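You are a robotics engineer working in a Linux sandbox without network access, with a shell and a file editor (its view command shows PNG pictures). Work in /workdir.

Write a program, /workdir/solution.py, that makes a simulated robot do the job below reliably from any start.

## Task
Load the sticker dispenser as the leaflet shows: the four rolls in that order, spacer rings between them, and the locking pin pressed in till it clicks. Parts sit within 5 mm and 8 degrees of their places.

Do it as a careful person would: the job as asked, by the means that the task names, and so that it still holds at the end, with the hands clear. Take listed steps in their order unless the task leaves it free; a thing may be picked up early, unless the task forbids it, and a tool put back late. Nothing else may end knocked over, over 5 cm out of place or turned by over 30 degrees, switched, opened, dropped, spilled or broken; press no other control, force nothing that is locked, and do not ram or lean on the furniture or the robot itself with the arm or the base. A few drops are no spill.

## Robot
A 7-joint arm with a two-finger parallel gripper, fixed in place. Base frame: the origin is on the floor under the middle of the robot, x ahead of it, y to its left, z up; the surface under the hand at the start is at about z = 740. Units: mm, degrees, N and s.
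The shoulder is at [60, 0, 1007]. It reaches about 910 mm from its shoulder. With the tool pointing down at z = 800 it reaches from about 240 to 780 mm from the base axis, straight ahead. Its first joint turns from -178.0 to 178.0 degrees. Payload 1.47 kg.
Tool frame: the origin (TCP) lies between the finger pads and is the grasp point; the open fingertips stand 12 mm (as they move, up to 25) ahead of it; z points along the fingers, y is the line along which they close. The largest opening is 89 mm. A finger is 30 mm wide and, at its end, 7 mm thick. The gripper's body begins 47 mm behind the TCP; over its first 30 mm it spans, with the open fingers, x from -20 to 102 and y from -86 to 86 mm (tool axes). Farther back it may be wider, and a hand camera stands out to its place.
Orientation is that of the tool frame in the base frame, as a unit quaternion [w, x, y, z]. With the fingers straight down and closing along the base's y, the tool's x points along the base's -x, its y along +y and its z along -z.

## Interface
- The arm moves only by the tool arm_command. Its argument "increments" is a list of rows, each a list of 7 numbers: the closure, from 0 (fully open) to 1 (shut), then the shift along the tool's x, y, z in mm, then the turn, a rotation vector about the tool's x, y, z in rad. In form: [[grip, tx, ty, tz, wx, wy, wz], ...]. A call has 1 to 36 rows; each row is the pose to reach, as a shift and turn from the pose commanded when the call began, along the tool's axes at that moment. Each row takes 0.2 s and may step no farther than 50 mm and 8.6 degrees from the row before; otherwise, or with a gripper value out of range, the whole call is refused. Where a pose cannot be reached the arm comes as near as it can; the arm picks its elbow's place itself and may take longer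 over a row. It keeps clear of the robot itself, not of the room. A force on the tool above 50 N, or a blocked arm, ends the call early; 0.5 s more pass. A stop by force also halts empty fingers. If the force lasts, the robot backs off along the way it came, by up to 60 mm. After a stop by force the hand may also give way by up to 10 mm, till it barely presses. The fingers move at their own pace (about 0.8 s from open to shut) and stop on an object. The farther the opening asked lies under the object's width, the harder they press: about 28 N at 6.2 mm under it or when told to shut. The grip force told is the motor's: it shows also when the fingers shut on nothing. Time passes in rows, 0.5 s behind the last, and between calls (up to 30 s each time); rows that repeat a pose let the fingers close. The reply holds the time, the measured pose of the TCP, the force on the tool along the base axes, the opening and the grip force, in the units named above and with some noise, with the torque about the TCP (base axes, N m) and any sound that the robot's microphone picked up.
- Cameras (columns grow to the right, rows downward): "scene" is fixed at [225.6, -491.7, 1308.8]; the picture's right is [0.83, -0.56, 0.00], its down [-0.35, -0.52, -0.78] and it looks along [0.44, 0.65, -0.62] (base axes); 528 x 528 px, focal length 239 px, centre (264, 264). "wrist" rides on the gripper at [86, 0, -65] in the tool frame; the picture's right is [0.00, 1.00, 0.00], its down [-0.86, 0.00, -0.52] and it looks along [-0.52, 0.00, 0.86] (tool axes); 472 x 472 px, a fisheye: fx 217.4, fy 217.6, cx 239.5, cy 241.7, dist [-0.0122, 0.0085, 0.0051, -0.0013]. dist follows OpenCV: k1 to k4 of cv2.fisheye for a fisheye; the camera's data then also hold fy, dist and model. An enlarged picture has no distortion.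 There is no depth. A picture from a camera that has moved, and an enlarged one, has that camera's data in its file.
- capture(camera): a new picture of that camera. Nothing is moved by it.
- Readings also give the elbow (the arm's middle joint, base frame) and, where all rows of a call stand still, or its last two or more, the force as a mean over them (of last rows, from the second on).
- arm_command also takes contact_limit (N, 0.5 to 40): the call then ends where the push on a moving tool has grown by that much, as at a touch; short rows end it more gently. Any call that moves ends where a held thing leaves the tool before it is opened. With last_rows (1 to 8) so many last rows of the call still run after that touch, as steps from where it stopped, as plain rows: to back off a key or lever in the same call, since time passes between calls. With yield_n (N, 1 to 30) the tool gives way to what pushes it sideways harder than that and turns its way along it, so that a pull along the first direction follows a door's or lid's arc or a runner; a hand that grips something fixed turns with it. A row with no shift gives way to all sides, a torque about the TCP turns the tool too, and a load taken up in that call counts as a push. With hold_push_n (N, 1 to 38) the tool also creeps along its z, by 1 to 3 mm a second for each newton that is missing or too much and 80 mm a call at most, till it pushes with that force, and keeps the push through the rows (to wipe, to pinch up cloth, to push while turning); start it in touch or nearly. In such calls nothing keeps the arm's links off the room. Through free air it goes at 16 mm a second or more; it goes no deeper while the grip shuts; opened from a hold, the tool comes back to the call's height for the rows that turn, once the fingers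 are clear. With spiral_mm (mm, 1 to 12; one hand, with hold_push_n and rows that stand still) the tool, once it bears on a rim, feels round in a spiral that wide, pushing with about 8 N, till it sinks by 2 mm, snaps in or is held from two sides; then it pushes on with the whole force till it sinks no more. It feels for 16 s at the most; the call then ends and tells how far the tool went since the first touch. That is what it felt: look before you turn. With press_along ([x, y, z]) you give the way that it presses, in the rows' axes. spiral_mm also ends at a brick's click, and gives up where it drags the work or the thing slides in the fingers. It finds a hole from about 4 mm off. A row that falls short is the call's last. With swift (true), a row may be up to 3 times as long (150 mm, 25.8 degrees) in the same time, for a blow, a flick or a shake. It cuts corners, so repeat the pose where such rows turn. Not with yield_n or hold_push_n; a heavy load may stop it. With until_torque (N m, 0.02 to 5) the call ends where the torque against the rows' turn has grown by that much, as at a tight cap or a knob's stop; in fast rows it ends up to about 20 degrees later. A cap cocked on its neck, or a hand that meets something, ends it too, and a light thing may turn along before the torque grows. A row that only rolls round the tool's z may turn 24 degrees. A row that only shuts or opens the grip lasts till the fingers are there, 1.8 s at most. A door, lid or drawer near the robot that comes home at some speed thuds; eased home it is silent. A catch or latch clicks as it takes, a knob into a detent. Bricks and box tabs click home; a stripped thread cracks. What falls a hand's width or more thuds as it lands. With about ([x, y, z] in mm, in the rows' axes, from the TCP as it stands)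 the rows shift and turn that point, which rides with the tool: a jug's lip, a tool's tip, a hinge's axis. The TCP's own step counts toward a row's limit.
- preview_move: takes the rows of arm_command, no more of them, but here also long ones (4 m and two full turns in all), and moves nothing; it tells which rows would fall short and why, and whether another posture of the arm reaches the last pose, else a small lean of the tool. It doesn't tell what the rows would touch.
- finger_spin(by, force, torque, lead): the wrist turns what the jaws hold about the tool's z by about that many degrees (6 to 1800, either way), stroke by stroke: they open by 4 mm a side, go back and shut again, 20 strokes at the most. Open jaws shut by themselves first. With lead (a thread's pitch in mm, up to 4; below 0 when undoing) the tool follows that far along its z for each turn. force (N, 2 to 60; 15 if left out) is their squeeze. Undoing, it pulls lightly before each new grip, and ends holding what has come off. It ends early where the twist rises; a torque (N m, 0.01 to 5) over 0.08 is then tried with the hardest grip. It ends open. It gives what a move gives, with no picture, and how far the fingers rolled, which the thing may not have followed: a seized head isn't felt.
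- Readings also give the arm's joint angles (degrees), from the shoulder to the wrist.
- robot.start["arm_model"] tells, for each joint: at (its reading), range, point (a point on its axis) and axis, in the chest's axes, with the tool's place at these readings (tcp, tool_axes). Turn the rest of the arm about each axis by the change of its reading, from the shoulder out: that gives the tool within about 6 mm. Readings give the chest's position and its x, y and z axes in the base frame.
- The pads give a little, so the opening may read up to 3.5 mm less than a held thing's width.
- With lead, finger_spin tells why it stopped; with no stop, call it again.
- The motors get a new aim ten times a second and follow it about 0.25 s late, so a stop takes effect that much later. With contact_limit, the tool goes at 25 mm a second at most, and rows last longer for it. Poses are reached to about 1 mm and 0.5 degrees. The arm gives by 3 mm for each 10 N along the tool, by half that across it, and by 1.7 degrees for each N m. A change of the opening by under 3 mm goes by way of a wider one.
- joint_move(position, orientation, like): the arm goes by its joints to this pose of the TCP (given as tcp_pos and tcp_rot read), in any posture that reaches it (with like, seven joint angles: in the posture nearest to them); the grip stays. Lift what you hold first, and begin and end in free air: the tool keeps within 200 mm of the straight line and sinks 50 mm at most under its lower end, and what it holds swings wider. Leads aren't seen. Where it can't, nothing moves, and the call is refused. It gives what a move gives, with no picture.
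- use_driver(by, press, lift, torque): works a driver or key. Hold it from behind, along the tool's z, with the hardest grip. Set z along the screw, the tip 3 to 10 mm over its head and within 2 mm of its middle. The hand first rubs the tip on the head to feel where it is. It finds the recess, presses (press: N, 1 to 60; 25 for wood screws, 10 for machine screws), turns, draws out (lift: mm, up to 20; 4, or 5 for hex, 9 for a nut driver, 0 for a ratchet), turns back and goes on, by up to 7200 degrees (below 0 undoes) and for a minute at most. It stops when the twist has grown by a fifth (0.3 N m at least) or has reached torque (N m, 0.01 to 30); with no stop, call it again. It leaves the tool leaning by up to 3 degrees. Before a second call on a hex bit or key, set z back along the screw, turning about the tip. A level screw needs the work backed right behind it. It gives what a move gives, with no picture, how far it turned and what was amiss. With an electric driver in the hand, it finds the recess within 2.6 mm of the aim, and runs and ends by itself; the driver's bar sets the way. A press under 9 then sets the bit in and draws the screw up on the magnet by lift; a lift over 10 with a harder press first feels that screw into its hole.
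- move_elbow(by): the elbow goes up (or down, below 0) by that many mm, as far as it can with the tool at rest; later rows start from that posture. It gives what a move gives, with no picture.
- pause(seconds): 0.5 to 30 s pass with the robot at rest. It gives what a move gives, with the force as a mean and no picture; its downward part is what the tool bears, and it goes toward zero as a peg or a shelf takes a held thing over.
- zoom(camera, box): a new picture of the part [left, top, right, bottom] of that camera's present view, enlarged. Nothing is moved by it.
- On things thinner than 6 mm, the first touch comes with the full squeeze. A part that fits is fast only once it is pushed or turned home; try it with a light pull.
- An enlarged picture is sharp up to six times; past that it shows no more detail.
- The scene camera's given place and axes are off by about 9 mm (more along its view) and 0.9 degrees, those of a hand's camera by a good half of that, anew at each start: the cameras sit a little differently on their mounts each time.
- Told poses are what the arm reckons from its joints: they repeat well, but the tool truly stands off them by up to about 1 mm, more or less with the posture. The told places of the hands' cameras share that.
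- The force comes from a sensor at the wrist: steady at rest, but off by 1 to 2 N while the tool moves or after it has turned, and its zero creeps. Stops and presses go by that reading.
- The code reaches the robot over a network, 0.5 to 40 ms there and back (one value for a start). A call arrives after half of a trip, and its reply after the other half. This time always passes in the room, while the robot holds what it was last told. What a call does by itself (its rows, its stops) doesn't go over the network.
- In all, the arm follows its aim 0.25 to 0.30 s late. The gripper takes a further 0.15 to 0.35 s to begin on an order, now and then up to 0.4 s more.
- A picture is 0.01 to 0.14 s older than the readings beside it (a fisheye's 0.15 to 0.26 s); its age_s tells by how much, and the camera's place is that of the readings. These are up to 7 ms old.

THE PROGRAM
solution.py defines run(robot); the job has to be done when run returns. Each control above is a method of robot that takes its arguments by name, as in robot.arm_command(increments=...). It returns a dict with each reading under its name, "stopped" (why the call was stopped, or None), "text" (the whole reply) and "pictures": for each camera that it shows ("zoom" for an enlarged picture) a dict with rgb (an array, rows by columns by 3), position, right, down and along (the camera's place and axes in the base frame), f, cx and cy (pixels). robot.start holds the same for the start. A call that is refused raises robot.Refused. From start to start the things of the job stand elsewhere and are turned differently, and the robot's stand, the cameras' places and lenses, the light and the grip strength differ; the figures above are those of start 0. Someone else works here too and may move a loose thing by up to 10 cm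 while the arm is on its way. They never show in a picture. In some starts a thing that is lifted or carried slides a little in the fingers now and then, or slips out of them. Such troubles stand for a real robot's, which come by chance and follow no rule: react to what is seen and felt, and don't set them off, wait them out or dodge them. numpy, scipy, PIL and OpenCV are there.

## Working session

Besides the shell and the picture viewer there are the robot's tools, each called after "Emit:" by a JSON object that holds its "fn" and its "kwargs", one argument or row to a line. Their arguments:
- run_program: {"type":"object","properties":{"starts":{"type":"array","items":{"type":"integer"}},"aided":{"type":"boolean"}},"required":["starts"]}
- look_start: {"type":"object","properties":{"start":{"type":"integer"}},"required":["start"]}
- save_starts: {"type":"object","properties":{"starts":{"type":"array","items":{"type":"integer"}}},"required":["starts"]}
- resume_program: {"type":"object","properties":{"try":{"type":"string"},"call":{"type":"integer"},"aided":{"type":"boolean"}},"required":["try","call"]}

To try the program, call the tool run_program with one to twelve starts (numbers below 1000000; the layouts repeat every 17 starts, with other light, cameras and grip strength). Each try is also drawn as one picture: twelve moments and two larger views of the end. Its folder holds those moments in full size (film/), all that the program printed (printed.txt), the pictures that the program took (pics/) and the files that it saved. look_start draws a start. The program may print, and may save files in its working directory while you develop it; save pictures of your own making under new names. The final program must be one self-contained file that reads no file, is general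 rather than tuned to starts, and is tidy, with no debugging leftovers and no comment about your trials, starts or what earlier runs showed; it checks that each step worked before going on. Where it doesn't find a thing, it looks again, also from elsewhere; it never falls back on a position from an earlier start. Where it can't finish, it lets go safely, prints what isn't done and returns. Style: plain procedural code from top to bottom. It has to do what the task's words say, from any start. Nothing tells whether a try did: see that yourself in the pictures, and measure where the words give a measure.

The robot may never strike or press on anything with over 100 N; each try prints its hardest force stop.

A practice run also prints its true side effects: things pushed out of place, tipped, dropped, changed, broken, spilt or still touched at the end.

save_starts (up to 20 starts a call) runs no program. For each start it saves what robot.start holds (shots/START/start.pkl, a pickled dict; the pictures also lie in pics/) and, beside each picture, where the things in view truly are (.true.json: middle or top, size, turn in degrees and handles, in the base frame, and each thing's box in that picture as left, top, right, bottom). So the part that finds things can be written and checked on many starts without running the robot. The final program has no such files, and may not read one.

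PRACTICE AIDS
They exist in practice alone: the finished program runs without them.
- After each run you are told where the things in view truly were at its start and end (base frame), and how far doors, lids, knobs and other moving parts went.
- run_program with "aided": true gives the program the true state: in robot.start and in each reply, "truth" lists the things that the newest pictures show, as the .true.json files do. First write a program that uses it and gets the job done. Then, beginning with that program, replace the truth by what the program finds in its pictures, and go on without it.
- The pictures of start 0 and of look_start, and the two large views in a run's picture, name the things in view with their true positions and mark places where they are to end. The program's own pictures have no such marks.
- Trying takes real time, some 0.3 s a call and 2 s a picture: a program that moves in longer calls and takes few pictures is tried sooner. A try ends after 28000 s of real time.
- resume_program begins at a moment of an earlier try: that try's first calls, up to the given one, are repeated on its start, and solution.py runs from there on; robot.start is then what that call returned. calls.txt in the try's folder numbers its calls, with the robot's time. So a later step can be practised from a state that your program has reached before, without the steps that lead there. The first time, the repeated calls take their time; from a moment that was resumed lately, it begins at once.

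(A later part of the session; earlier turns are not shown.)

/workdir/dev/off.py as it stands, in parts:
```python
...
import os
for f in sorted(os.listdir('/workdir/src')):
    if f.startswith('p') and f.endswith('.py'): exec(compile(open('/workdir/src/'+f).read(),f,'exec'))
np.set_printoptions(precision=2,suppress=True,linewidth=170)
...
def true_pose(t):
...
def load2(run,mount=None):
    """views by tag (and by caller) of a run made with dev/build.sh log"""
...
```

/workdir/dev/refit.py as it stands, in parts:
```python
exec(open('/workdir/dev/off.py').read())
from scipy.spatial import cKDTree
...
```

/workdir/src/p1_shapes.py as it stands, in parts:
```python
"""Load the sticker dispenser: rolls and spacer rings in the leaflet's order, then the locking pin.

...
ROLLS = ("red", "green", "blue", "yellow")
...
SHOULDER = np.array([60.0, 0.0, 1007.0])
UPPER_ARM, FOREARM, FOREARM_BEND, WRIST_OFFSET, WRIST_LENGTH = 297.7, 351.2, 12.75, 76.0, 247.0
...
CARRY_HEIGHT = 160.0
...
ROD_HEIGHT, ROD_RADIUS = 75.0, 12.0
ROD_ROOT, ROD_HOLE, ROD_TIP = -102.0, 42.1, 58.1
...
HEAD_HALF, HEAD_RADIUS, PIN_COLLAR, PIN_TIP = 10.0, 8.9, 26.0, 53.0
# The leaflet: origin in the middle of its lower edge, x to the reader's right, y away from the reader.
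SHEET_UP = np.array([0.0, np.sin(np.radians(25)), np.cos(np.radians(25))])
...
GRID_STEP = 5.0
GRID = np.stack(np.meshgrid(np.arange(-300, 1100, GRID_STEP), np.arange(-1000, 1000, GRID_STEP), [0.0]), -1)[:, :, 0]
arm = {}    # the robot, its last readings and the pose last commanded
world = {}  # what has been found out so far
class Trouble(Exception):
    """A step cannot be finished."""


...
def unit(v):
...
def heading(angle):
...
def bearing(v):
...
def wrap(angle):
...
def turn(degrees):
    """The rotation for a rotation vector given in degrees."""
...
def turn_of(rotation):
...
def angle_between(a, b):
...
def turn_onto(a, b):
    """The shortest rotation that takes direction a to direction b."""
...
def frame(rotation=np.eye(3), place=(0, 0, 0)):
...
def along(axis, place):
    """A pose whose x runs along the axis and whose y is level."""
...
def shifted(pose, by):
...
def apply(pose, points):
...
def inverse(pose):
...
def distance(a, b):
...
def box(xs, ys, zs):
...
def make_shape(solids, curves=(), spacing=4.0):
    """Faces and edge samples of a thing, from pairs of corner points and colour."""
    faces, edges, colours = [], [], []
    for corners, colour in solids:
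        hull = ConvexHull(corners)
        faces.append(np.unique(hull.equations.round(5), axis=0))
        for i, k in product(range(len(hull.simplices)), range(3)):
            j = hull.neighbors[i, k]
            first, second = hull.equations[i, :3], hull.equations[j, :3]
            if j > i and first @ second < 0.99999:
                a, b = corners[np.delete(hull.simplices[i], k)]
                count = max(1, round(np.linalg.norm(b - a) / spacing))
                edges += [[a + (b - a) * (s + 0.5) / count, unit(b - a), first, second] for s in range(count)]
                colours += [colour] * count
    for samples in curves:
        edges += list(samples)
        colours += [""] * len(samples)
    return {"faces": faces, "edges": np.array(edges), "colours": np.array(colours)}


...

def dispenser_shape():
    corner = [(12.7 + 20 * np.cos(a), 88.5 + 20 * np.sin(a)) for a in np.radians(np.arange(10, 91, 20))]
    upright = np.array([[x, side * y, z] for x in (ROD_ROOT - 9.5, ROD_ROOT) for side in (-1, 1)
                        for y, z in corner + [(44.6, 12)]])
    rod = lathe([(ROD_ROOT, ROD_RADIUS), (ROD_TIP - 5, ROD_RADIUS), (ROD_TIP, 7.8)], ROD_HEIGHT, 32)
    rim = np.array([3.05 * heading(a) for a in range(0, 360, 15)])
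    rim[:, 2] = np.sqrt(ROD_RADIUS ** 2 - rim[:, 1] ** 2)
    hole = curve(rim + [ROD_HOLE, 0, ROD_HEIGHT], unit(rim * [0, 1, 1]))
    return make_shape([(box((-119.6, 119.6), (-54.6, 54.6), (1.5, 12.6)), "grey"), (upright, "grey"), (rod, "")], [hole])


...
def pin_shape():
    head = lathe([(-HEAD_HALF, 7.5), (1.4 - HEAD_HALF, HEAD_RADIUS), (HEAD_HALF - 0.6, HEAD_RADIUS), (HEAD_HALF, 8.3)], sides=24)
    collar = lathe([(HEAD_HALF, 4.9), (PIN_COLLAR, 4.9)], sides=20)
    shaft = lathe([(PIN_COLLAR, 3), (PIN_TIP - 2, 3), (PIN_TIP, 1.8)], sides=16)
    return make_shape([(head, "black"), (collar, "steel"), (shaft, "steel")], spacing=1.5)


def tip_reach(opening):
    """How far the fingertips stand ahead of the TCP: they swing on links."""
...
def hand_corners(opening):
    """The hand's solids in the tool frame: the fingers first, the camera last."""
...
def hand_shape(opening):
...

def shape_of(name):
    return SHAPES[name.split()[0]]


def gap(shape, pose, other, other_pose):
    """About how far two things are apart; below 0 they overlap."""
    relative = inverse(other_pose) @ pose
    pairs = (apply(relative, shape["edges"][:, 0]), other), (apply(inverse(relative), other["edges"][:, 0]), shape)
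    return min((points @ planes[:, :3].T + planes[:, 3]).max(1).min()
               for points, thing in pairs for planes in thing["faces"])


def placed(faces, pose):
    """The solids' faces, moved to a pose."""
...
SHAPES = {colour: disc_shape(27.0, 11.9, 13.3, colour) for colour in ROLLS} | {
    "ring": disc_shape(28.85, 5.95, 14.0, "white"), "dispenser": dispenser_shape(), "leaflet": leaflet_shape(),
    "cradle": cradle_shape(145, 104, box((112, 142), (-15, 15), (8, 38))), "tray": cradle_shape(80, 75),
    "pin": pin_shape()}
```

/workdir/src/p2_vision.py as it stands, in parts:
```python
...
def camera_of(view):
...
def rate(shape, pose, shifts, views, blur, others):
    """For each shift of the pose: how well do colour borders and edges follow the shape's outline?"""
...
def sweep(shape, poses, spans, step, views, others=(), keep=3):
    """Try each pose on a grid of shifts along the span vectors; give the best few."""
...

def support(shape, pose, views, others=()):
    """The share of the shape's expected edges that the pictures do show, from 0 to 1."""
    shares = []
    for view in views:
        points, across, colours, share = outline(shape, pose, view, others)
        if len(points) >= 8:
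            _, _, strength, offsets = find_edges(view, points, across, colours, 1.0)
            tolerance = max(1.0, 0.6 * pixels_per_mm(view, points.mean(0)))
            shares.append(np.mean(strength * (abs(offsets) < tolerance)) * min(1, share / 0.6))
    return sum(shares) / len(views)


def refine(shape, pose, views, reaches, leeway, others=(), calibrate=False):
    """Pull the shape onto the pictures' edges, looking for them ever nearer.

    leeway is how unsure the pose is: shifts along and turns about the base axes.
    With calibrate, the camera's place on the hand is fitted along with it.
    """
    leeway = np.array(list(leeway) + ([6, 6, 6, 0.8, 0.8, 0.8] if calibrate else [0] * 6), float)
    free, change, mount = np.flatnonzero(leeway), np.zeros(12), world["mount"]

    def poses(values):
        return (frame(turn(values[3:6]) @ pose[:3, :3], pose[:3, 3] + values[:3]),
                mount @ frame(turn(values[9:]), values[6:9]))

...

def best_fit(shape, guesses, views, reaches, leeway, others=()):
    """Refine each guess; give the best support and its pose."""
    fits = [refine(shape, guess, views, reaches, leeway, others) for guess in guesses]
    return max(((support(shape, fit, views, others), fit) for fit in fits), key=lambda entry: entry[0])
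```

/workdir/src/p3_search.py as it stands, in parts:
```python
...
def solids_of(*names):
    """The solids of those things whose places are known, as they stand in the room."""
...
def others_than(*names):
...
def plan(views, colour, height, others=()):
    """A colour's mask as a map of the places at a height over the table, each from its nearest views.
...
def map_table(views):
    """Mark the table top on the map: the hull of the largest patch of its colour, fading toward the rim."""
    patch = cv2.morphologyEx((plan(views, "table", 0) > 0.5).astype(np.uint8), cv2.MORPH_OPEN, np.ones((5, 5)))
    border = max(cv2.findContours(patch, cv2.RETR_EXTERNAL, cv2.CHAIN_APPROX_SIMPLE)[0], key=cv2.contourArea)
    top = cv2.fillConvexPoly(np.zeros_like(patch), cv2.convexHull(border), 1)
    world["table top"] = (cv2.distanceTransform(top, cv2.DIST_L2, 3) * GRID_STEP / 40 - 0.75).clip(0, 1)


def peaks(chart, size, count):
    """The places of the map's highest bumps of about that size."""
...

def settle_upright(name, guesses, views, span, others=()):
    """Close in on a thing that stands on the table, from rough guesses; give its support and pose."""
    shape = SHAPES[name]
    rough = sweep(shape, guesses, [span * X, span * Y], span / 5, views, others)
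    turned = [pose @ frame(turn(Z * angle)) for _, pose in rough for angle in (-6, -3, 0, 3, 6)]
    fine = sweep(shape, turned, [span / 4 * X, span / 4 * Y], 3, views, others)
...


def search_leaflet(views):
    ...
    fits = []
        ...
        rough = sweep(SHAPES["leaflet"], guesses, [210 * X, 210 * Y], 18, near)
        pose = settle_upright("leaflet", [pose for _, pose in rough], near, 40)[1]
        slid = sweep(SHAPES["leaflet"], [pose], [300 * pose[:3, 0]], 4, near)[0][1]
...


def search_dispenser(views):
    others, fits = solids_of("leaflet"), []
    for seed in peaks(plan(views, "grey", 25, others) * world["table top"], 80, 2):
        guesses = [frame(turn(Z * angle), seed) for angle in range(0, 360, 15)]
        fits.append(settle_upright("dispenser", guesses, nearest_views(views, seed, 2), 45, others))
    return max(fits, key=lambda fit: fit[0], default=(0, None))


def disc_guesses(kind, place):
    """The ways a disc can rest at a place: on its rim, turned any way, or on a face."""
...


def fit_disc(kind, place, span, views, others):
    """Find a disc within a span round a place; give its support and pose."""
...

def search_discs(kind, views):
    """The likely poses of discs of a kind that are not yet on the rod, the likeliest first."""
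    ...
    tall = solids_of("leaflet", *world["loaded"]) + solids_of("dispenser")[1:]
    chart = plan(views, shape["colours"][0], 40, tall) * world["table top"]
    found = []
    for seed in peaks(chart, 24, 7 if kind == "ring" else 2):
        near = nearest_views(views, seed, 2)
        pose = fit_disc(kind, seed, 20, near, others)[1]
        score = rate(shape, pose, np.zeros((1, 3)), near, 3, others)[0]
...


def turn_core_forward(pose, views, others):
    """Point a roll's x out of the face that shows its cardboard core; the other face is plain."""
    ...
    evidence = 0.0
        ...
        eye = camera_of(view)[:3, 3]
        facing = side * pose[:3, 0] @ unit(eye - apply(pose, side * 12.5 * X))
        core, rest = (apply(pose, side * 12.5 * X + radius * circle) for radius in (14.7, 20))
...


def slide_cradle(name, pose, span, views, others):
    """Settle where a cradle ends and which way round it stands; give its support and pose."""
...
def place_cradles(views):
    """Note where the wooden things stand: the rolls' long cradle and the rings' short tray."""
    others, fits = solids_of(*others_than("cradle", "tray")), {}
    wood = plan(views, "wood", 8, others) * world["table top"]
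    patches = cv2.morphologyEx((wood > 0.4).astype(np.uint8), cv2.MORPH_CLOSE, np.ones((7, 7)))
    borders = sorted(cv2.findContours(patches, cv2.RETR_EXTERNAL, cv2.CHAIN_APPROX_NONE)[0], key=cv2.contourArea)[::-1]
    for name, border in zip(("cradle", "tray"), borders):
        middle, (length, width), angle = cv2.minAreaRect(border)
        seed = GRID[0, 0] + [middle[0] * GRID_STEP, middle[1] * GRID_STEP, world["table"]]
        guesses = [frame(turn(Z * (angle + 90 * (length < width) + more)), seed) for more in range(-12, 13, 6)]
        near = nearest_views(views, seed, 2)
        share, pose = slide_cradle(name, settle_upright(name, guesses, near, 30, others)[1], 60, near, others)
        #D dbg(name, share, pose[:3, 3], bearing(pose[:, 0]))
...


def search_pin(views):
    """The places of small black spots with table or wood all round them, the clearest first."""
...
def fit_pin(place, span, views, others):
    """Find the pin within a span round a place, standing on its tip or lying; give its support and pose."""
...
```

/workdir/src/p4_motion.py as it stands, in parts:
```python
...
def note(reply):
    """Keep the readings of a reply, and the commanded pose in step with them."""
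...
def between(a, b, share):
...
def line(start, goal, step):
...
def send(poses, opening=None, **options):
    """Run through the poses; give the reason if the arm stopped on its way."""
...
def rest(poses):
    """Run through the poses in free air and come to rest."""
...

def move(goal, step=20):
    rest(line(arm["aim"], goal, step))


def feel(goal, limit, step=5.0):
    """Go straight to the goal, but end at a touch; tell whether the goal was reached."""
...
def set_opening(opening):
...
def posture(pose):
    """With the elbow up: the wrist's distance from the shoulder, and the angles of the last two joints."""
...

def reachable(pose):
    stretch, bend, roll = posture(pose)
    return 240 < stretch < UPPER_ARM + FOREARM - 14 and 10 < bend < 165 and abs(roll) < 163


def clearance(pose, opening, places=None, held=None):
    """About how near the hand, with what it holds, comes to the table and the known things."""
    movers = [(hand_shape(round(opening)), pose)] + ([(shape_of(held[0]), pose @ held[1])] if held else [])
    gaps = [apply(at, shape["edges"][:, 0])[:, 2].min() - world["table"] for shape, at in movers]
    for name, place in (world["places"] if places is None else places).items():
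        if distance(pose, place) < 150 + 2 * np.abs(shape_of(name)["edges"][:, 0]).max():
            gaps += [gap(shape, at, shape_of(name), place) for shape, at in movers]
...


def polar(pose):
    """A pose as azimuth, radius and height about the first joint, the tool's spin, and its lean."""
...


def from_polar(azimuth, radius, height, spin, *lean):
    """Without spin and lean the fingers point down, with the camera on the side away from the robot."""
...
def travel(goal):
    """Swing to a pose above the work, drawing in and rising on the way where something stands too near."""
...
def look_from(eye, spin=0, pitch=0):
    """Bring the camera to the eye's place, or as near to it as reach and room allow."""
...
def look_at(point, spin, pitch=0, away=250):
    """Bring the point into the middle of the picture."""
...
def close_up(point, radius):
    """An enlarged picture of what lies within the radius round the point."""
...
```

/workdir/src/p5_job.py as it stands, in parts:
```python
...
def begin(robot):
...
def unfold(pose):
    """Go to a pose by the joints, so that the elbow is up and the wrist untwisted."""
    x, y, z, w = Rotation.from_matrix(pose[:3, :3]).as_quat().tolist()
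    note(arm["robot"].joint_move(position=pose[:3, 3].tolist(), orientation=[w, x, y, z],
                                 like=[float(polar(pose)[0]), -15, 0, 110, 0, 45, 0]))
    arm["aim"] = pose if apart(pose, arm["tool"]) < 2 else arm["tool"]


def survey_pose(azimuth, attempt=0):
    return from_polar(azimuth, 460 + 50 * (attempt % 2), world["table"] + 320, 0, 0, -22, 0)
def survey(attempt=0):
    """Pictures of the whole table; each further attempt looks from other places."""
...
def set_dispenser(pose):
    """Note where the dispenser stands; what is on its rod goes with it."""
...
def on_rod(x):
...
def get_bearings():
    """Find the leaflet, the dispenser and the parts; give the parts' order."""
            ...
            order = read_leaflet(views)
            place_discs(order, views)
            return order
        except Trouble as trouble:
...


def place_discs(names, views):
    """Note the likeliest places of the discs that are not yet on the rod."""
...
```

```bash
cd /workdir && cp -r src dev/src_ctx2 && python3 - <<'E'
def sub(s,a,b,n=1):
    assert s.count(a)>=1,a
    return s.replace(a,b)
p='src/p1_shapes.py'; s=open(p).read()
s=sub(s,'''    return {"faces": faces, "edges": np.array(edges), "colours": np.array(colours)}''','''    points = np.vstack([np.array(edges)[:, 0]] + [corners for corners, _ in solids])
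    return {"faces": faces, "edges": np.array(edges), "colours": np.array(colours), "points": points}''')
s=sub(s,'''(apply(relative, shape["edges"][:, 0]), other), (apply(inverse(relative), other["edges"][:, 0]), shape)''','''(apply(relative, shape["points"]), other), (apply(inverse(relative), other["points"]), shape)''')
s=sub(s,'''def dispenser_shape():
''','''def dispenser_shape(*load):
''')
s=sub(s,'''    return make_shape([(box((-119.6, 119.6), (-54.6, 54.6), (1.5, 12.6)), "grey"), (upright, "grey"), (rod, "")], [hole])''','''    plate = box((-119.6, 119.6), (-54.6, 54.6), (1.5, 12.6))
    return make_shape([(plate, "grey"), (upright, "grey"), (rod, ""), *load], [hole])''')
s=sub(s,'''    return make_shape([(head, "black"), (collar, "steel"), (shaft, "steel")], spacing=1.5)''','''    shape = make_shape([(head, "black"), (collar, "steel"), (shaft, "steel")], spacing=1.5)
    return shape | {"radius": HEAD_RADIUS, "half": HEAD_HALF}''')
s=sub(s,'''def shape_of(name):
    return SHAPES[name.split()[0]]''','''def kind_of(name):
    return name.split()[0]


def shape_of(name):
    return SHAPES[kind_of(name)]''')
open(p,'w').write(s)

p='src/p2_vision.py'; s=open(p).read()
s=sub(s,'''def support(shape, pose, views, others=()):
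    """The share of the shape's expected edges that the pictures do show, from 0 to 1."""''','''def support(shape, pose, views, others=(), enough=0.6):
    """The share of the shape's expected edges that the pictures do show, from 0 to 1.

    A view counts for less where not enough of the shape is in plain view.
    """''')
s=sub(s,"(abs(offsets) < tolerance)) * min(1, share / 0.6))","(abs(offsets) < tolerance)) * min(1, share / enough))")
s=sub(s,"def refine(shape, pose, views, reaches, leeway, others=(), calibrate=False):","def refine(shape, pose, views, reaches, leeway, others=(), axes=np.eye(3), calibrate=False):")
s=sub(s,"shifts along and turns about the base axes.","shifts along the axes and turns about them.")
s=sub(s,"frame(turn(values[3:6]) @ pose[:3, :3], pose[:3, 3] + values[:3]),","frame(turn(axes @ values[3:6]) @ pose[:3, :3], pose[:3, 3] + axes @ values[:3]),")
s=sub(s,'''def best_fit(shape, guesses, views, reaches, leeway, others=()):
    """Refine each guess; give the best support and its pose."""
    fits = [refine(shape, guess, views, reaches, leeway, others) for guess in guesses]
    return max(((support(shape, fit, views, others), fit) for fit in fits), key=lambda entry: entry[0])''','''def best_fit(shape, guesses, views, reaches, leeway, others=(), axes=np.eye(3), enough=0.6):
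    """Refine each guess; give the best support and its pose."""
    fits = [refine(shape, guess, views, reaches, leeway, others, axes) for guess in guesses]
    return max(((support(shape, fit, views, others, enough), fit) for fit in fits), key=lambda entry: entry[0])''')
open(p,'w').write(s)

p='src/p3_search.py'; s=open(p).read()
s=sub(s,'''    """Mark the table top on the map: the hull of the largest patch of its colour, fading toward the rim."""
''','''    """Mark on the map the table top, fading toward its rim, and how much bare table lies round each place."""
''')
s=sub(s,'''* GRID_STEP / 40 - 0.75).clip(0, 1)
''','''* GRID_STEP / 40 - 0.75).clip(0, 1)
    world["room"] = cv2.distanceTransform(patch & top, cv2.DIST_L2, 3) * GRID_STEP
''')
s=sub(s,'''def settle_upright(name, guesses, views, span, others=()):''','''def settle_upright(shape, guesses, views, span, others=()):''')
s=sub(s,'''    shape = SHAPES[name]
    rough = sweep(shape, guesses, [span * X''','''    rough = sweep(shape, guesses, [span * X''')
s=s.replace('settle_upright("leaflet",','settle_upright(SHAPES["leaflet"],').replace('settle_upright(name, guesses, near','settle_upright(SHAPES[name], guesses, near')
s=sub(s,'''    others, fits = solids_of("leaflet"), []
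''','''    """The dispenser is the large grey thing; what is already on its rod counts as part of it."""
    load = [(shape_of(name)["points"] + [x, 0, ROD_HEIGHT], shape_of(name)["colours"][0])
            for name, x in world["loaded"].items()]
    shape, others, fits = dispenser_shape(*load), solids_of("leaflet"), []
''')
s=sub(s,'settle_upright("dispenser", guesses','settle_upright(shape, guesses')
a=s.index("def disc_guesses"); b=s.index("def search_discs")
s=s[:a]+'''def fit_disc(kind, place, span, views, others, tilts=(0, 90)):
    """Find a disc within a span round a place; give its support and pose.

    tilts are the slopes of its axis to be tried: 0 on its rim, 90 on a face.
    """
    shape, guesses = SHAPES[kind], []
    for tilt in tilts:
        height = 6 + shape["radius"] * np.cos(np.radians(tilt)) + shape["half"] * np.sin(np.radians(tilt))
        angles = {0: range(0, 180, 12), 90: (0,)}.get(tilt, range(0, 360, 20))
        middle = [place[0], place[1], world["table"] + height]
        guesses += [frame(turn(Z * angle) @ turn(-Y * tilt), middle) for angle in angles]
    rough = sweep(shape, guesses, [span * X, span * Y], 3.5, views, others, 4)
    return best_fit(shape, [pose for _, pose in rough], views, (5, 4, 3, 2, 1.5, 1), (5, 5, 5, 6, 6, 6), others)


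'''+s[b:]
s=sub(s,'''    chart = plan(views, shape["colours"][0], 40, tall) * world["table top"]
    found = []
    for seed in peaks(chart, 24, 7 if kind == "ring" else 2):''','''    chart = np.maximum(*(plan(views, shape["colours"][0], height, tall) for height in (15, 40)))
    found = []
    for seed in peaks(chart * np.sqrt(world["table top"]), 24, 9 if kind == "ring" else 3):''')
s=sub(s,"pose = fit_disc(kind, seed, 20, near, others)[1]","pose = fit_disc(kind, seed, 24, near, others)[1]")
s=sub(s,"side * 12.5 * X","side * shape_half * X".replace("shape_half","12"))
s=sub(s,'''    borders = sorted(cv2.findContours(patches, cv2.RETR_EXTERNAL, cv2.CHAIN_APPROX_NONE)[0], key=cv2.contourArea)[::-1]
    for name, border in zip(("cradle", "tray"), borders):
        middle, (length, width), angle = cv2.minAreaRect(border)
''','''    borders = sorted(cv2.findContours(patches, cv2.RETR_EXTERNAL, cv2.CHAIN_APPROX_NONE)[0], key=cv2.contourArea)
    boxes = sorted(map(cv2.minAreaRect, borders[-2:]), key=lambda entry: -max(entry[1]))
    for name, (middle, (length, width), angle) in zip(("cradle", "tray"), boxes):
''')
s=sub(s,'''    others, fits = solids_of(*others_than("cradle", "tray")), {}
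''','''    world["places"] = others_than("cradle", "tray")
    others = solids_of(*world["places"])
''')
open(p,'w').write(s)

p='src/p4_motion.py'; s=open(p).read()
s=sub(s,'''def reachable(pose):
    stretch, bend, roll = posture(pose)
    return 240 < stretch < UPPER_ARM + FOREARM - 14 and 10 < bend < 165 and abs(roll) < 163''','''def reachable(pose, spare=6):
    """Can the arm take the pose with something to spare, in mm of stretch and half as many degrees?"""
    stretch, bend, roll = posture(pose)
    return 240 < stretch < UPPER_ARM + FOREARM - 8 - spare and 7 + spare / 2 < bend < 165 and abs(roll) < 166 - spare / 2''')
s=s.replace('shape["edges"][:, 0])[:, 2].min()','shape["points"])[:, 2].min()').replace('np.abs(shape_of(name)["edges"][:, 0]).max()','np.abs(shape_of(name)["points"]).max()')
s=sub(s,'''def polar(pose):''','''def lifted(pose, height=CARRY_HEIGHT):
    return shifted(pose, Z * max(world["table"] + height - pose[2, 3], 0))


def way_out(pose, backward=True):
    """Poses that lead from the work up to carrying height, at first straight back or upward between the pads."""
    direction = -pose[:3, 2] if backward else unit(Z - pose[:3, 1] * pose[2, 1])
    way = [shifted(pose, length * direction) for length in (0, 12, 30, 60)]
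    return way + [lifted(way[-1])]


def follow(way, step=20):
    rest([pose for a, b in zip([arm["aim"]] + way, way) for pose in line(a, b, step)])


def ease_in(goal, direction, near):
    """Push the held part straight on to the goal, giving way sideways where it binds.

    A firm stop within the distance near of the goal ends it. Gives how far the hand stays short.
    """
    free, stuck = arm["force"], 0
    length = left = (goal - arm["tool"])[:3, 3] @ direction
    marks = [length]
    while marks[-1] > 0:
        marks.append(max(0, marks[-1] - (1 if marks[-1] < 6 else 2 if marks[-1] > length - 24 or marks[-1] < 11 else 5)))
    for _ in range(25):
        ahead = [mark for mark in marks if mark < (goal - arm["aim"])[:3, 3] @ direction - 0.3] or [0]
        stopped = send([shifted(goal, -mark * direction) for mark in ahead], contact_limit=3.5)
        if stopped and holding():
            send([shifted(arm["aim"], direction)] * 3)
        before, left, push = left, (goal - arm["tool"])[:3, 3] @ direction, arm["force"] - free
        against, stuck = -push @ direction, stuck + 1 if left > before - 0.5 else 0
        #D dbg('ease', float(left), float(against), push + against * direction, bool(stopped))
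        if not stopped or not holding() or stuck > 2 or left < near and against > 3:
            break
        goal = shifted(goal, np.clip(0.2 * (push + against * direction), -0.7, 0.7))
    return left


def holding():
    return arm["held"] is not None and arm["opening"] > 1.5


def polar(pose):''')
s=sub(s,'''def move(goal, step=20):
    rest(line(arm["aim"], goal, step))''','''def move(goal, step=20):
    rest(line(arm["aim"], goal, step))''')
open(p,'w').write(s)

p='src/p5_job.py'; s=open(p).read()
s=s[:s.index("def place_discs")]
s=sub(s,'''            place_discs(order, views)
''','''            place_discs(order, views, [])
''')
s=sub(s,'''    note(arm["robot"].joint_move(position=pose[:3, 3].tolist(), orientation=[w, x, y, z],
                                 like=[float(polar(pose)[0]), -15, 0, 110, 0, 45, 0]))
''','''    try:
        note(arm["robot"].joint_move(position=pose[:3, 3].tolist(), orientation=[w, x, y, z],
                                     like=[float(polar(pose)[0]), -15, 0, 110, 0, 45, 0]))
    except arm["robot"].Refused:
        return
''')
s+='''def place_discs(names, views, ruled_out):
    """Note the likeliest places of the discs that are not yet on the rod."""
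    names = [name for name in names if name not in world["loaded"]]
    for kind in set(map(kind_of, names)):
        found = [pose for score, pose in search_discs(kind, views)
                 if score > 0.2 and all(kind != other or distance(pose, wrong) > 15 for other, wrong in ruled_out)]
        for name in [name for name in names if kind_of(name) == kind]:
            world["places"].pop(name, None)
            if found:
                world["places"][name] = found.pop(0)
                #D dbg(name, world["places"][name][:3, 3], world["places"][name][:3, 0])


def held_solids():
    return placed(shape_of(arm["held"][0])["faces"], arm["tool"] @ arm["held"][1]) if arm["held"] else []


def check_dispenser(views):
    """Refit the dispenser where it was last seen; tell whether the newest view still shows it about there."""
    shape, pose = SHAPES["dispenser"], world["places"]["dispenser"]
    others = solids_of("leaflet", *world["loaded"]) + held_solids()
    guesses = [pose, sweep(shape, [pose], [8 * pose[:3, 0], 5 * pose[:3, 1]], 1.5, views, others)[0][1]]
    fit = best_fit(shape, guesses, views, (4, 3, 2, 1.5, 1), (4, 4, 0, 0, 0, 2), others, enough=0.2)[1]
    share = support(shape, fit, views[-1:], others, 0.1)
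    #D dbg('dispenser', share, (inverse(pose) @ fit)[:3, 3], wrap(bearing(fit[:, 0]) - bearing(pose[:, 0])))
    if share > 0.5:
        set_dispenser(fit)
    return share > 0.5


def find_dispenser():
    """Search for the dispenser after it has been moved."""
    for attempt in range(3):
        share, pose = search_dispenser(survey(attempt))
        if share > 0.3:
            set_dispenser(shifted(pose, Z * (world["table"] - pose[2, 3])))
            look_at(pose[:3, 3] + 40 * Z, 0, 24, 260)
            if check_dispenser([close_up(pose[:3, 3] + 40 * Z, 155)]):
                return
    raise Trouble("the dispenser is not to be found")


def look_at_disc(name):
    """Look at both faces of a disc where it was last seen; give its pose if it is there."""
    kind, pose, others = kind_of(name), world["places"][name], solids_of(*others_than(name))
    for _ in range(2):
        middle, axis, views = pose[:3, 3], heading(bearing(pose[:, 0])), []
        for side in sorted((-axis, axis), key=lambda side: side @ (pose - arm["aim"])[:3, 3]):
            look_from(middle + 215 * Z + 105 * side, np.clip(wrap(bearing(side) - bearing(middle - SHOULDER)), -60, 60))
            views.append(close_up(middle, 65))
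        share, pose = fit_disc(kind, middle, 20, views, others)
        if share < 0.6:
            leaning = fit_disc(kind, middle, 20, views, others, (15, 30, 45, 60, 75))
            share, pose = leaning if leaning[0] > share + 0.05 else (share, pose)
        score = rate(SHAPES[kind], pose, np.zeros((1, 3)), views, 3, others)[0]
        #D dbg('look', name, share, score, pose[:3, 3], pose[:3, 0])
        if share < 0.3 or score < 0.3:
            return None
        if np.linalg.norm(pose[:3, 3] - middle) < 20 and (abs(pose[:3, 0] @ axis) > 0.8 or abs(pose[2, 0]) > 0.5):
            break
    pose = along(pose[:3, 0], pose[:3, 3])
    return pose if kind == "ring" else turn_core_forward(pose, views, others)


def find_disc(name, order):
    """Look where the disc was last seen, and failing that over the whole table."""
    ruled_out = []
    for attempt in range(6):
        if name in world["places"]:
            pose = look_at_disc(name)
            if pose is not None:
                world["places"][name] = pose
                return
            ruled_out.append((kind_of(name), world["places"].pop(name)))
        views = survey(attempt)
        place_discs(order, views, ruled_out)
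        place_cradles(views)
    raise Lost(f"the part '{name}' is not to be found")


def look_at_pin(place, span):
    """Look closely round a place from three sides; give the pin's pose if it is there."""
    for _ in range(2):
        views = []
        for spin in (-110, 0, 110)[::1 if polar(arm["aim"])[3] < 0 else -1]:
            look_at(place, spin)
            views.append(close_up(place, span + 35))
        if "cradle" in world["places"]:
            cradle, others = world["places"]["cradle"], solids_of(*others_than("cradle", "pin"))
            share, fit = slide_cradle("cradle", cradle, 30, views, others)
            #D dbg('cradle', share, (inverse(cradle) @ fit)[:3, 3])
            world["places"]["cradle"] = fit if share > 0.2 else cradle
        share, pose = fit_pin(place, span, views, solids_of(*others_than("pin")))
        #D dbg('look pin', share, pose[:3, 3], pose[:3, 0])
        if share > 0.4 and np.linalg.norm((pose[:3, 3] - place)[:2]) < 35:
            return pose
        if share < 0.25:
            return None
        place, span = pose[:3, 3], 30
    return None


def find_pin():
    """Look where the pin was last seen, and failing that at the black spots on the table and on the dispenser's plate."""
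    last = world["places"].pop("pin", None)
    pose = None if last is None else look_at_pin(last[:3, 3], 40)
    for attempt in range(3):
        if pose is not None:
            world["places"]["pin"] = pose
            return
        views = survey(attempt)
        place_cradles(views)
        spots = [(place + 30 * Z, 45) for place in search_pin(views)]
        plate = [(apply(world["places"]["dispenser"], (x, 0, 20)), 80) for x in (70, -50)]
        for place, span in spots[:1] + plate[:1] + spots[1:] + plate[1:]:
            pose = look_at_pin(place, span)
            if pose is not None:
                break
    if pose is None:
        raise Lost("the pin is not to be found")
    world["places"]["pin"] = pose


'''
open(p,'w').write(s)
p='src/p1_shapes.py'; s=open(p).read()
s=sub(s,'''    """A step cannot be finished."""
''','''    """A step went wrong and may be tried again."""


class Lost(Exception):
    """The job cannot be finished."""
''')
open(p,'w').write(s)
E
cat > src/p6_handle.py <<'E'
# ---------------------------------------------------------------- gripping and putting down
# A seat is the pose of a part in the tool frame.

def seat_at(angle, x, z, shift=0.0):
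    """The part's axis runs at the angle from the tool's x toward its z, and passes (x, z) at shift from its middle."""
    rotation = turn(-Y * angle) @ turn(X * (180 if abs(wrap(angle)) < 90 else 0))
    return frame(rotation, (x, 0, z)) @ frame(place=-shift * X)


def working_seats(name):
    """Seats from which a part can go straight to the rod, each with its cost and the width gripped.

    A disc's leading face stands clear of the fingers, so that it can be pushed up to its neighbour.
    """
    half, width = shape_of(name)["half"], 2 * shape_of(name)["radius"]
    if name != "pin":
        return [(depth + 0.7 * abs(pitch) + 9 * (side == 0), seat_at(side + pitch, 0, depth, 16.5 - half), width)
                for side, pitch, depth in product((0, 180), (0, 6, -6, 12, 18, 24, 30), (2, 6, 10))]
    upright = [(depth + abs(pitch), seat_at(90 + pitch, 0, depth), width) for pitch in (0, 10, 20, 30) for depth in (8, 13)]
    slanting = [(30 + z - x / 2 + 1.2 * abs(angle - 42), seat_at(angle, x, z), width)
                for angle in (42, 32, 52) for x, z in ((0, 12), (-4, 15), (0, 19), (-7, 18), (-4, 20), (6, 20), (-10, 15))]
    return upright + slanting


def other_seats(name):
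    """Seats that serve to fetch a part from where it lies awkwardly."""
    width = 2 * shape_of(name)["radius"]
    if name != "pin":
        return [(z - x / 2, seat_at(angle, x, z), width) for angle in range(-215, 145, 15)
                for x, z in ((0, 4), (0, 11), (-6, 10), (-10, 10), (-11, 13), (-11, 15), (0, 17))]
    holds = (0, width, 0), (-10, width, 4), (28, 10, 8), (36, 10, 10), (43, 6, 12), (50, 6, 16)
    return [(cost + z, seat_at(angle, 0, z, shift), width) for shift, width, cost in holds
            for angle in (0, 20, -20, 40, 180, 200, 160) for z in (15, 18, 21)]


def plan_grip(name, seats, serves, obstacles, spare):
    """The plainest free grip on a part whose seat serves for what comes next, or None."""
    shape, pose = shape_of(name), world["places"][name]
    ends = [pose] + ([pose @ frame(turn(Z * 180))] if kind_of(name) == "ring" else [])
    rolled = [end @ frame(turn(X * roll)) for end in ends for roll in range(0, 360, 6)]
    outward, choices, served = unit((pose[:3, 3] - SHOULDER) * [1, 1, 0]), [], {}
    for (k, (cost, seat, _)), part in product(enumerate(seats), rolled):
        grasp = part @ inverse(seat)
        lean, skew = np.degrees([np.arccos(np.clip(-grasp[2, 2], -1, 1)), abs(grasp[2, 1])])
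        if lean < 62 and skew < 20:
            choices.append((cost + lean / 2 + skew - grasp[:3, 0] @ outward, k, part, grasp))
    standing = name != "pin" and abs(pose[2, 0]) < 0.2
    floor = pose[2, 3] - shape["radius"] + 6.2 if standing else world["table"] + 1.2
    for play, (_, k, part, grasp) in product((17, 7), sorted(choices, key=lambda choice: choice[0])):
        _, seat, width = seats[k]
        if (served.get(k) is False or apply(grasp, hand_shape(round(width))["points"])[:, 2].min() < floor
                or not reachable(grasp, spare) or clearance(grasp, width + play, obstacles) < 1.2
                or clearance(grasp, width, obstacles) < 1.2):
            continue
        for backward in True, False:
            way = way_out(grasp, backward)
            if all(reachable(at, spare) and clearance(at, width + play, obstacles) > least
                   for at, least in zip(way[1:], (1.5, 3, 6, 10))):
                served[k] = served.get(k) or serves(seat) is not None
                if served[k]:
                    #D dbg('grip', name, k, seat[:3, 0], seat[:3, 3], play, backward, spare, float(angle_between(grasp[:3, 2], -Z)))
                    return {"part": part, "seat": seat, "width": width, "opening": width + play, "backward": backward}
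    return None


def choose_grip(name, plan_use):
    """A grip that leads straight to the rod, else one to put the part down better, else any."""
    known = others_than(name)
    for obstacles in known, {key: pose for key, pose in known.items() if key not in ("cradle", "tray")}:
        for seats, serves, spare in ((working_seats(name), lambda seat: plan_use(seat, 14), 14),
                                     (working_seats(name), lambda seat: plan_use(seat, 4), 2),
                                     (other_seats(name), lambda seat: plan_laying(name, seat, (0,)), 2),
                                     (other_seats(name), lambda seat: True, 0)):
            grip = plan_grip(name, seats, serves, obstacles, spare)
            if grip:
                return grip
    raise Trouble(f"there is no way to grip the part '{name}'")


def realigned(pose, fit):
    """The fitted pose with the first pose's turn about the part's own axis."""
    return frame(turn_onto(pose[:3, 0], fit[:3, 0]) @ pose[:3, :3], fit[:3, 3])


def refit_part(name, pose, span):
    """Look whether the part is still within a span of its pose; give its pose as now seen."""
    shape, others = shape_of(name), solids_of(*others_than(name))
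    view = close_up(apply(pose, shape["points"].mean(0)), 48)
    guesses = [pose, sweep(shape, [pose], [span * X, span * Y], 2, [view], others)[0][1]]
    share, fit = best_fit(shape, guesses, [view], (3, 2, 1.5, 1), (4, 4, 0.6, 1, 1, 3), others, enough=0.4)
    #D dbg('refit', name, share, (fit - pose)[:3, 3], angle_between(pose[:3, 0], fit[:3, 0]))
    if share < 0.36:
        raise Trouble(f"the part '{name}' is not where it was")
    return realigned(pose, fit)


def close_on(name, grip):
    """Bring the fingers round a part, looking again on the way, and close them."""
    pose, hand = grip["part"], inverse(grip["seat"])
    way = way_out(pose @ hand, grip["backward"])
    travel(way[-1])
    set_opening(grip["opening"])
    move(way[-2], 30)
    pose = refit_part(name, pose, 8)
    way = way_out(pose @ hand, grip["backward"])
    move(between(way[0], way[-2], 0.9))
    arm["way out"] = way[-2]
    if not any(feel(way[0], 5) for _ in range(2)):
        raise Trouble(f"the fingers met something on their way to the part '{name}'")
    seen = refit_part(name, pose, 6)
    if distance(seen, pose) > 2:
        feel(seen @ hand, 5, 2)
    set_opening(0)
    arm["held"] = name, grip["seat"]
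    del world["places"][name]
    if not -5 < arm["opening"] - grip["width"] < 5:
        set_opening(grip["opening"])
        arm["held"], world["places"][name] = None, seen
        raise Trouble(f"the fingers did not close well on the part '{name}'")


def pick_up(name, plan_use):
    grip = choose_grip(name, plan_use)
    close_on(name, grip)
    upward = way_out(arm["aim"], False)
    free = all(clearance(pose, grip["width"], held=arm["held"]) > 0 for pose in upward[2:])
    way = upward if free else way_out(arm["aim"], grip["backward"])
    rest(line(way[0], way[1], 6) + line(way[1], way[3], 20) + line(way[3], way[4], 20))


def check_held(others=()):
    """See how the part sits in the fingers now: it may have slid and turned between the pads."""
    name, axes = arm["held"][0], arm["tool"][:3, :3]
    shape, pose = shape_of(name), arm["tool"] @ arm["held"][1]
    view = close_up(apply(pose, shape["points"].mean(0)), 48)
    for swing, span in (24, 13), (90, 22):
        turned = [frame(turn(axes[:, 1] * angle) @ pose[:3, :3], pose[:3, 3]) for angle in range(-swing, swing + 1, 6)]
        rough = sweep(shape, turned, [span * axes[:, 0], span * axes[:, 2]], 2, [view], others, 4)
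        share, fit = best_fit(shape, [pose] + [guess for _, guess in rough], [view], (3, 2, 1.5, 1, 1),
                              (3, 1, 3, 0.7, 4, 0.7), others, axes)
        #D dbg('held', name, share, axes.T @ (fit - pose)[:3, 3], axes.T @ turn_of(turn_onto(pose[:3, 0], fit[:3, 0])))
        if share > 0.45:
            arm["held"] = name, inverse(arm["tool"]) @ realigned(pose, fit)
            return True
    return False


def let_go():
    """Open the fingers by enough, and draw them back."""
    set_opening(arm["opening"] + 17)
    arm["held"] = None
    follow(way_out(arm["aim"])[3:])


def bare_spot():
    """A place on the table with room round it, at a handy distance and not far from the hand."""
    radius = np.linalg.norm((GRID - SHOULDER)[..., :2], axis=-1)
    errand = np.linalg.norm((GRID - arm["aim"][:3, 3])[..., :2], axis=-1)
    merit = np.minimum(world["room"], 140) - 0.06 * errand - np.maximum(abs(radius - 480) - 90, 0)
    return GRID[np.unravel_index(merit.argmax(), merit.shape)] + Z * world["table"]


def plan_laying(name, seat, tilts):
    """The tool's pose that rests the part on bare table with its axis at one of the tilts, or None."""
    shape, spot = shape_of(name), bare_spot()
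    for tilt, angle in product(tilts, (90, -90, 60, -60, 30, -30, 120, -120, 0, 150, -150, 180)):
        part = frame(turn(Z * (bearing(spot - SHOULDER) + angle)) @ turn(Y * tilt), spot)
        tool = shifted(part, Z * (shape["half"] if tilt else shape["radius"])) @ inverse(seat)
        way = way_out(tool) + [lifted(tool)]
        if (tool[2, 2] < -0.45 and clearance(tool, 2 * shape["radius"], others_than(name)) > 1
                and all(reachable(pose, 10) and clearance(pose, 76, others_than(name)) > 1 for pose in way[1:])):
            return tool
    return None


def lay_down():
    """Put the held part down on bare table, if possible so that it is easy to grip anew."""
    name, seat = arm["held"]
    tool = plan_laying(name, seat, (0,) if name == "pin" else (0, 90, -90))
    if tool is None:
        spot = bare_spot()
        tool = frame(turn(Z * bearing(spot - SHOULDER)) @ turn(X * 180), spot + 20 * Z)
    travel(lifted(tool))
    move(shifted(tool, 45 * Z))
    for _ in range(2):
        feel(shifted(tool, -3 * Z), 3, 2.5)
    world["places"][name] = arm["tool"] @ seat
    let_go()


def recover():
    """After a mishap: open the fingers if they are empty, and rise clear of the work."""
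    if arm["held"] and not holding():
        arm["held"] = None
        set_opening(30)
    if arm["aim"][2, 3] < world["table"] + CARRY_HEIGHT - 5:
        back = arm.pop("way out", None)
        if back is not None and distance(back, arm["aim"]) < 65:
            send(line(arm["aim"], back, 15))
        send(line(arm["aim"], lifted(arm["aim"]), 15))


E
cat > src/p7_load.py <<'E'
# ---------------------------------------------------------------- rolls and rings onto the rod

def entry_of(name):
    return ROD_TIP + shape_of(name)["half"] + 12


def rod_pose(seat, x, roll):
    """The tool's pose with a disc at x on the rod."""
    return on_rod(x) @ frame(turn(X * roll)) @ inverse(seat)


def plan_threading(name, x, seat, spare):
    """The least roll about the rod at which the hand can push the disc to x, or nearly, and how far; or None."""
    opening = 2 * shape_of(name)["radius"] + 17
    fixed = {key: world["places"][key] for key in ("leaflet", "dispenser")}
    for roll in 0, 8, -8, 16, -16, 24, -24, 32, -32:
        start, end = rod_pose(seat, entry_of(name), roll), rod_pose(seat, x, roll)
        way = [start, lifted(start, CARRY_HEIGHT + 20), end, *way_out(end)[3:]]
        if (start[2, 2] < -0.7 and all(reachable(pose, spare) for pose in way)
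                and all(clearance(pose, opening, {"leaflet": fixed["leaflet"]}) > 8 + spare / 2 for pose in way)):
            for stop in np.arange(x, x + 12, 1.5):
                if clearance(rod_pose(seat, stop, roll), opening, fixed) > 1.5:
                    return roll, stop
    return None


def thread_disc(name, x):
    """Carry the held disc to the rod's tip, line it up by sight and push it on; tell whether its seat allowed that."""
    entry = entry_of(name)
    for _ in range(3):
        threading = plan_threading(name, x, arm["held"][1], 0)
        if threading is None:
            return False
        travel(lifted(rod_pose(arm["held"][1], entry, threading[0]), CARRY_HEIGHT + 20))
        above = close_up(apply(on_rod(25), -40 * Z), 125)
        if check_dispenser([above]):
            break
        find_dispenser()
    threading = check_held() and plan_threading(name, x, arm["held"][1], 0)
    if not threading:
        return False
    roll, stop = threading
    world["at the rod"] = name
    move(shifted(rod_pose(arm["held"][1], entry, roll), 50 * Z))
    if not any(feel(rod_pose(arm["held"][1], entry, roll), 8) for _ in range(2)):
        raise Trouble("the way to the rod's tip is blocked")
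    if not (check_held(solids_of("dispenser")) and check_dispenser([above, close_up(on_rod(30)[:3, 3], 90)])):
        raise Trouble(f"the part '{name}' is not lined up with the rod")
    start, end = (rod_pose(arm["held"][1], at, roll) for at in (entry, stop - 1))
    move(start)
    left = ease_in(end, -on_rod(0)[:3, 0], 8)
    if holding() and left > 12:
        any(feel(start, 8) for _ in range(3))
        raise Trouble(f"the part '{name}' does not go on the rod")
    if not holding():
        raise Trouble(f"the part '{name}' has left the fingers")
    let_go()
    return True


def place_on_rod(name, x, view):
    """Where on the rod, from x out, the picture shows the disc; None if it does not."""
    shape, others = shape_of(name), solids_of(*others_than(name))
    pose = shifted(on_rod((x + ROD_TIP) / 2), -1.3 * Z)
    guesses = [shifted(on_rod(x), -1.3 * Z), sweep(shape, [pose], [((ROD_TIP - x) / 2 + 4) * pose[:3, 0]], 2, [view], others)[0][1]]
    share, fit = best_fit(shape, guesses, [view], (3, 2, 1.5, 1), (3, 1, 0.3, 0, 1.5, 1.5), others, pose[:3, :3], 0.4)
    score = rate(shape, fit, np.zeros((1, 3)), [view], 2, others)[0]
    place = (inverse(on_rod(0)) @ fit)[:3, 3]
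    #D dbg('on rod', name, share, score, place, x)
    return place[0] if share > 0.35 and score > 0.25 and place[0] > x - 5 and np.linalg.norm(place[1:]) < 5 else None


def look_at_rod(name, x):
    """Look along the rod from its tip; give the disc's place on it, or None."""
    for turned in 0, 50, -50:
        middle = on_rod((x + ROD_TIP) / 2)[:3, 3]
        spin = wrap(bearing(on_rod(0)[:, 0]) + turned - bearing(middle - SHOULDER))
        look_from(middle + 170 * Z + 110 * heading(bearing(on_rod(0)[:, 0]) + turned), np.clip(spin, -120, 120))
        view = close_up(middle, 125)
        if not check_dispenser([view]):
            find_dispenser()
        elif (at := place_on_rod(name, x, view)) is not None:
            return at
    return None


def push_home(name, at, x):
    """Grip a disc that hangs short of its place on the rod, and slide it there."""
    world["places"][name] = shifted(on_rod(at), -1.3 * Z)
    grip = plan_grip(name, working_seats(name), lambda seat: plan_threading(name, x, seat, 0), others_than(name), 0)
    if grip is None:
        raise Trouble(f"the part '{name}' cannot be gripped on the rod")
    close_on(name, grip)
    ease_in(shifted(arm["aim"], (x - 1 - at) * on_rod(0)[:3, 0]), -on_rod(0)[:3, 0], 4)
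    let_go()


def load_disc(name, x, order):
    """A disc may stay a little short of its place where the next one will push it on."""
    slack = 2.5 if name == order[-1] else 14
    for _ in range(12):
        try:
            if not holding() and world.get("at the rod") == name:
                at = look_at_rod(name, x)
                if at is not None and at < x + slack:
                    world["loaded"] |= {name: x}
                    return set_dispenser(world["places"]["dispenser"])
                if at is not None:
                    push_home(name, at, x)
                    continue
                world["at the rod"] = None
            if not holding():
                find_disc(name, order)
                pick_up(name, lambda seat, spare: plan_threading(name, x, seat, spare))
            if not thread_disc(name, x):
                lay_down()
        except Trouble as trouble:
            print("Trying again:", trouble)
            recover()
    raise Lost(f"the part '{name}' is not on the rod")


def places_on_rod(order):
    widths = np.array([12.0 if kind_of(name) == "ring" else 25.0 for name in order])
    return dict(zip(order, ROD_ROOT + np.cumsum(widths) - widths / 2))


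# ---------------------------------------------------------------- the pin

def pin_in_hole(depth, spin=0):
    """The pin's pose with its tip that deep in the rod's hole."""
    return on_rod(ROD_HOLE) @ frame(turn(Z * spin) @ turn(Y * 90), Z * (ROD_RADIUS + PIN_TIP - depth))


def plan_pinning(seat, spare):
    """The turn about the hole at which the hand can start the pin in it, the camera best toward the rod's tip; or None."""
    def camera_side(spin):
        return abs(bearing((inverse(on_rod(ROD_HOLE)) @ pin_in_hole(0, spin) @ inverse(seat) @ world["mount"])[:3, 3]))

    if apply(inverse(seat), hand_corners(18)[0])[:, 0].min() > HEAD_HALF - 6:
        return None
    for spin in sorted(range(0, 360, 12), key=camera_side):
        way = way_out(pin_in_hole(PIN_START, spin) @ inverse(seat))
        way.append(shifted(way[0], (PIN_START + 45) * Z))
        if all(reachable(pose, spare) and clearance(pose, 36, others_than("pin")) > 3 + spare / 4 for pose in way):
            return spin
    return None


def start_pin():
    """Carry the held pin over the hole, line it up by sight and ease it in; tell whether its seat allowed that."""
    for _ in range(3):
        spin = plan_pinning(arm["held"][1], 0)
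        if spin is None:
            return False
        travel(pin_in_hole(-45, spin) @ inverse(arm["held"][1]))
        above = close_up(apply(on_rod(40), -30 * Z), 110)
        if check_dispenser([above]):
            break
        find_dispenser()
    spin = plan_pinning(arm["held"][1], 0) if check_held() else None
    if spin is None:
        return False
    world["at the rod"] = "pin"
    move(pin_in_hole(-22, spin) @ inverse(arm["held"][1]))
    if not any(feel(pin_in_hole(-8, spin) @ inverse(arm["held"][1]), 5, 2.5) for _ in range(2)):
        raise Trouble("the way to the hole is blocked")
    if not (check_held() and check_dispenser([above, close_up(pin_in_hole(PIN_TIP)[:3, 3], 45)])):
        raise Trouble("the pin is not lined up with the hole")
    sight = unit((camera_of(arm) - pin_in_hole(0))[:3, 3] * [1, 1, 0])
    for toward, beside in (0, 0), (1.6, 0), (-1.6, 0), (3.2, 0), (-3.2, 0), (0, 1.6), (0, -1.6):
        hand = inverse(arm["held"][1])
        start, end = (shifted(pin_in_hole(depth, spin) @ hand, toward * sight + beside * np.cross(Z, sight))
                      for depth in (-4, PIN_START))
        move(start, 5)
        left = ease_in(end, -Z, 4)
        if not holding():
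            raise Trouble("the pin has left the fingers")
        if left < 5:
            let_go()
            return True
        move(shifted(arm["aim"], (PIN_START + 4 - left) * Z), 5)
    raise Trouble("the pin does not go into its hole")


def pin_depth(view):
    """How deep the picture shows the pin standing in its hole; None if it does not."""
    shape, others, pose = SHAPES["pin"], solids_of(*others_than("pin")), pin_in_hole(18)
    guesses = [guess for _, guess in sweep(shape, [pose], [11 * Z], 1, [view], others)]
    share, fit = best_fit(shape, guesses, [view], (2, 1.5, 1, 1), (0.5, 0.5, 3, 2, 2, 0), others, enough=0.4)
    #D dbg('in hole', share, (pin_in_hole(0) - fit)[:3, 3], fit[:3, 0])
    return (pin_in_hole(0) - fit)[2, 3] if share > 0.36 else None


def pressing_pose(depth):
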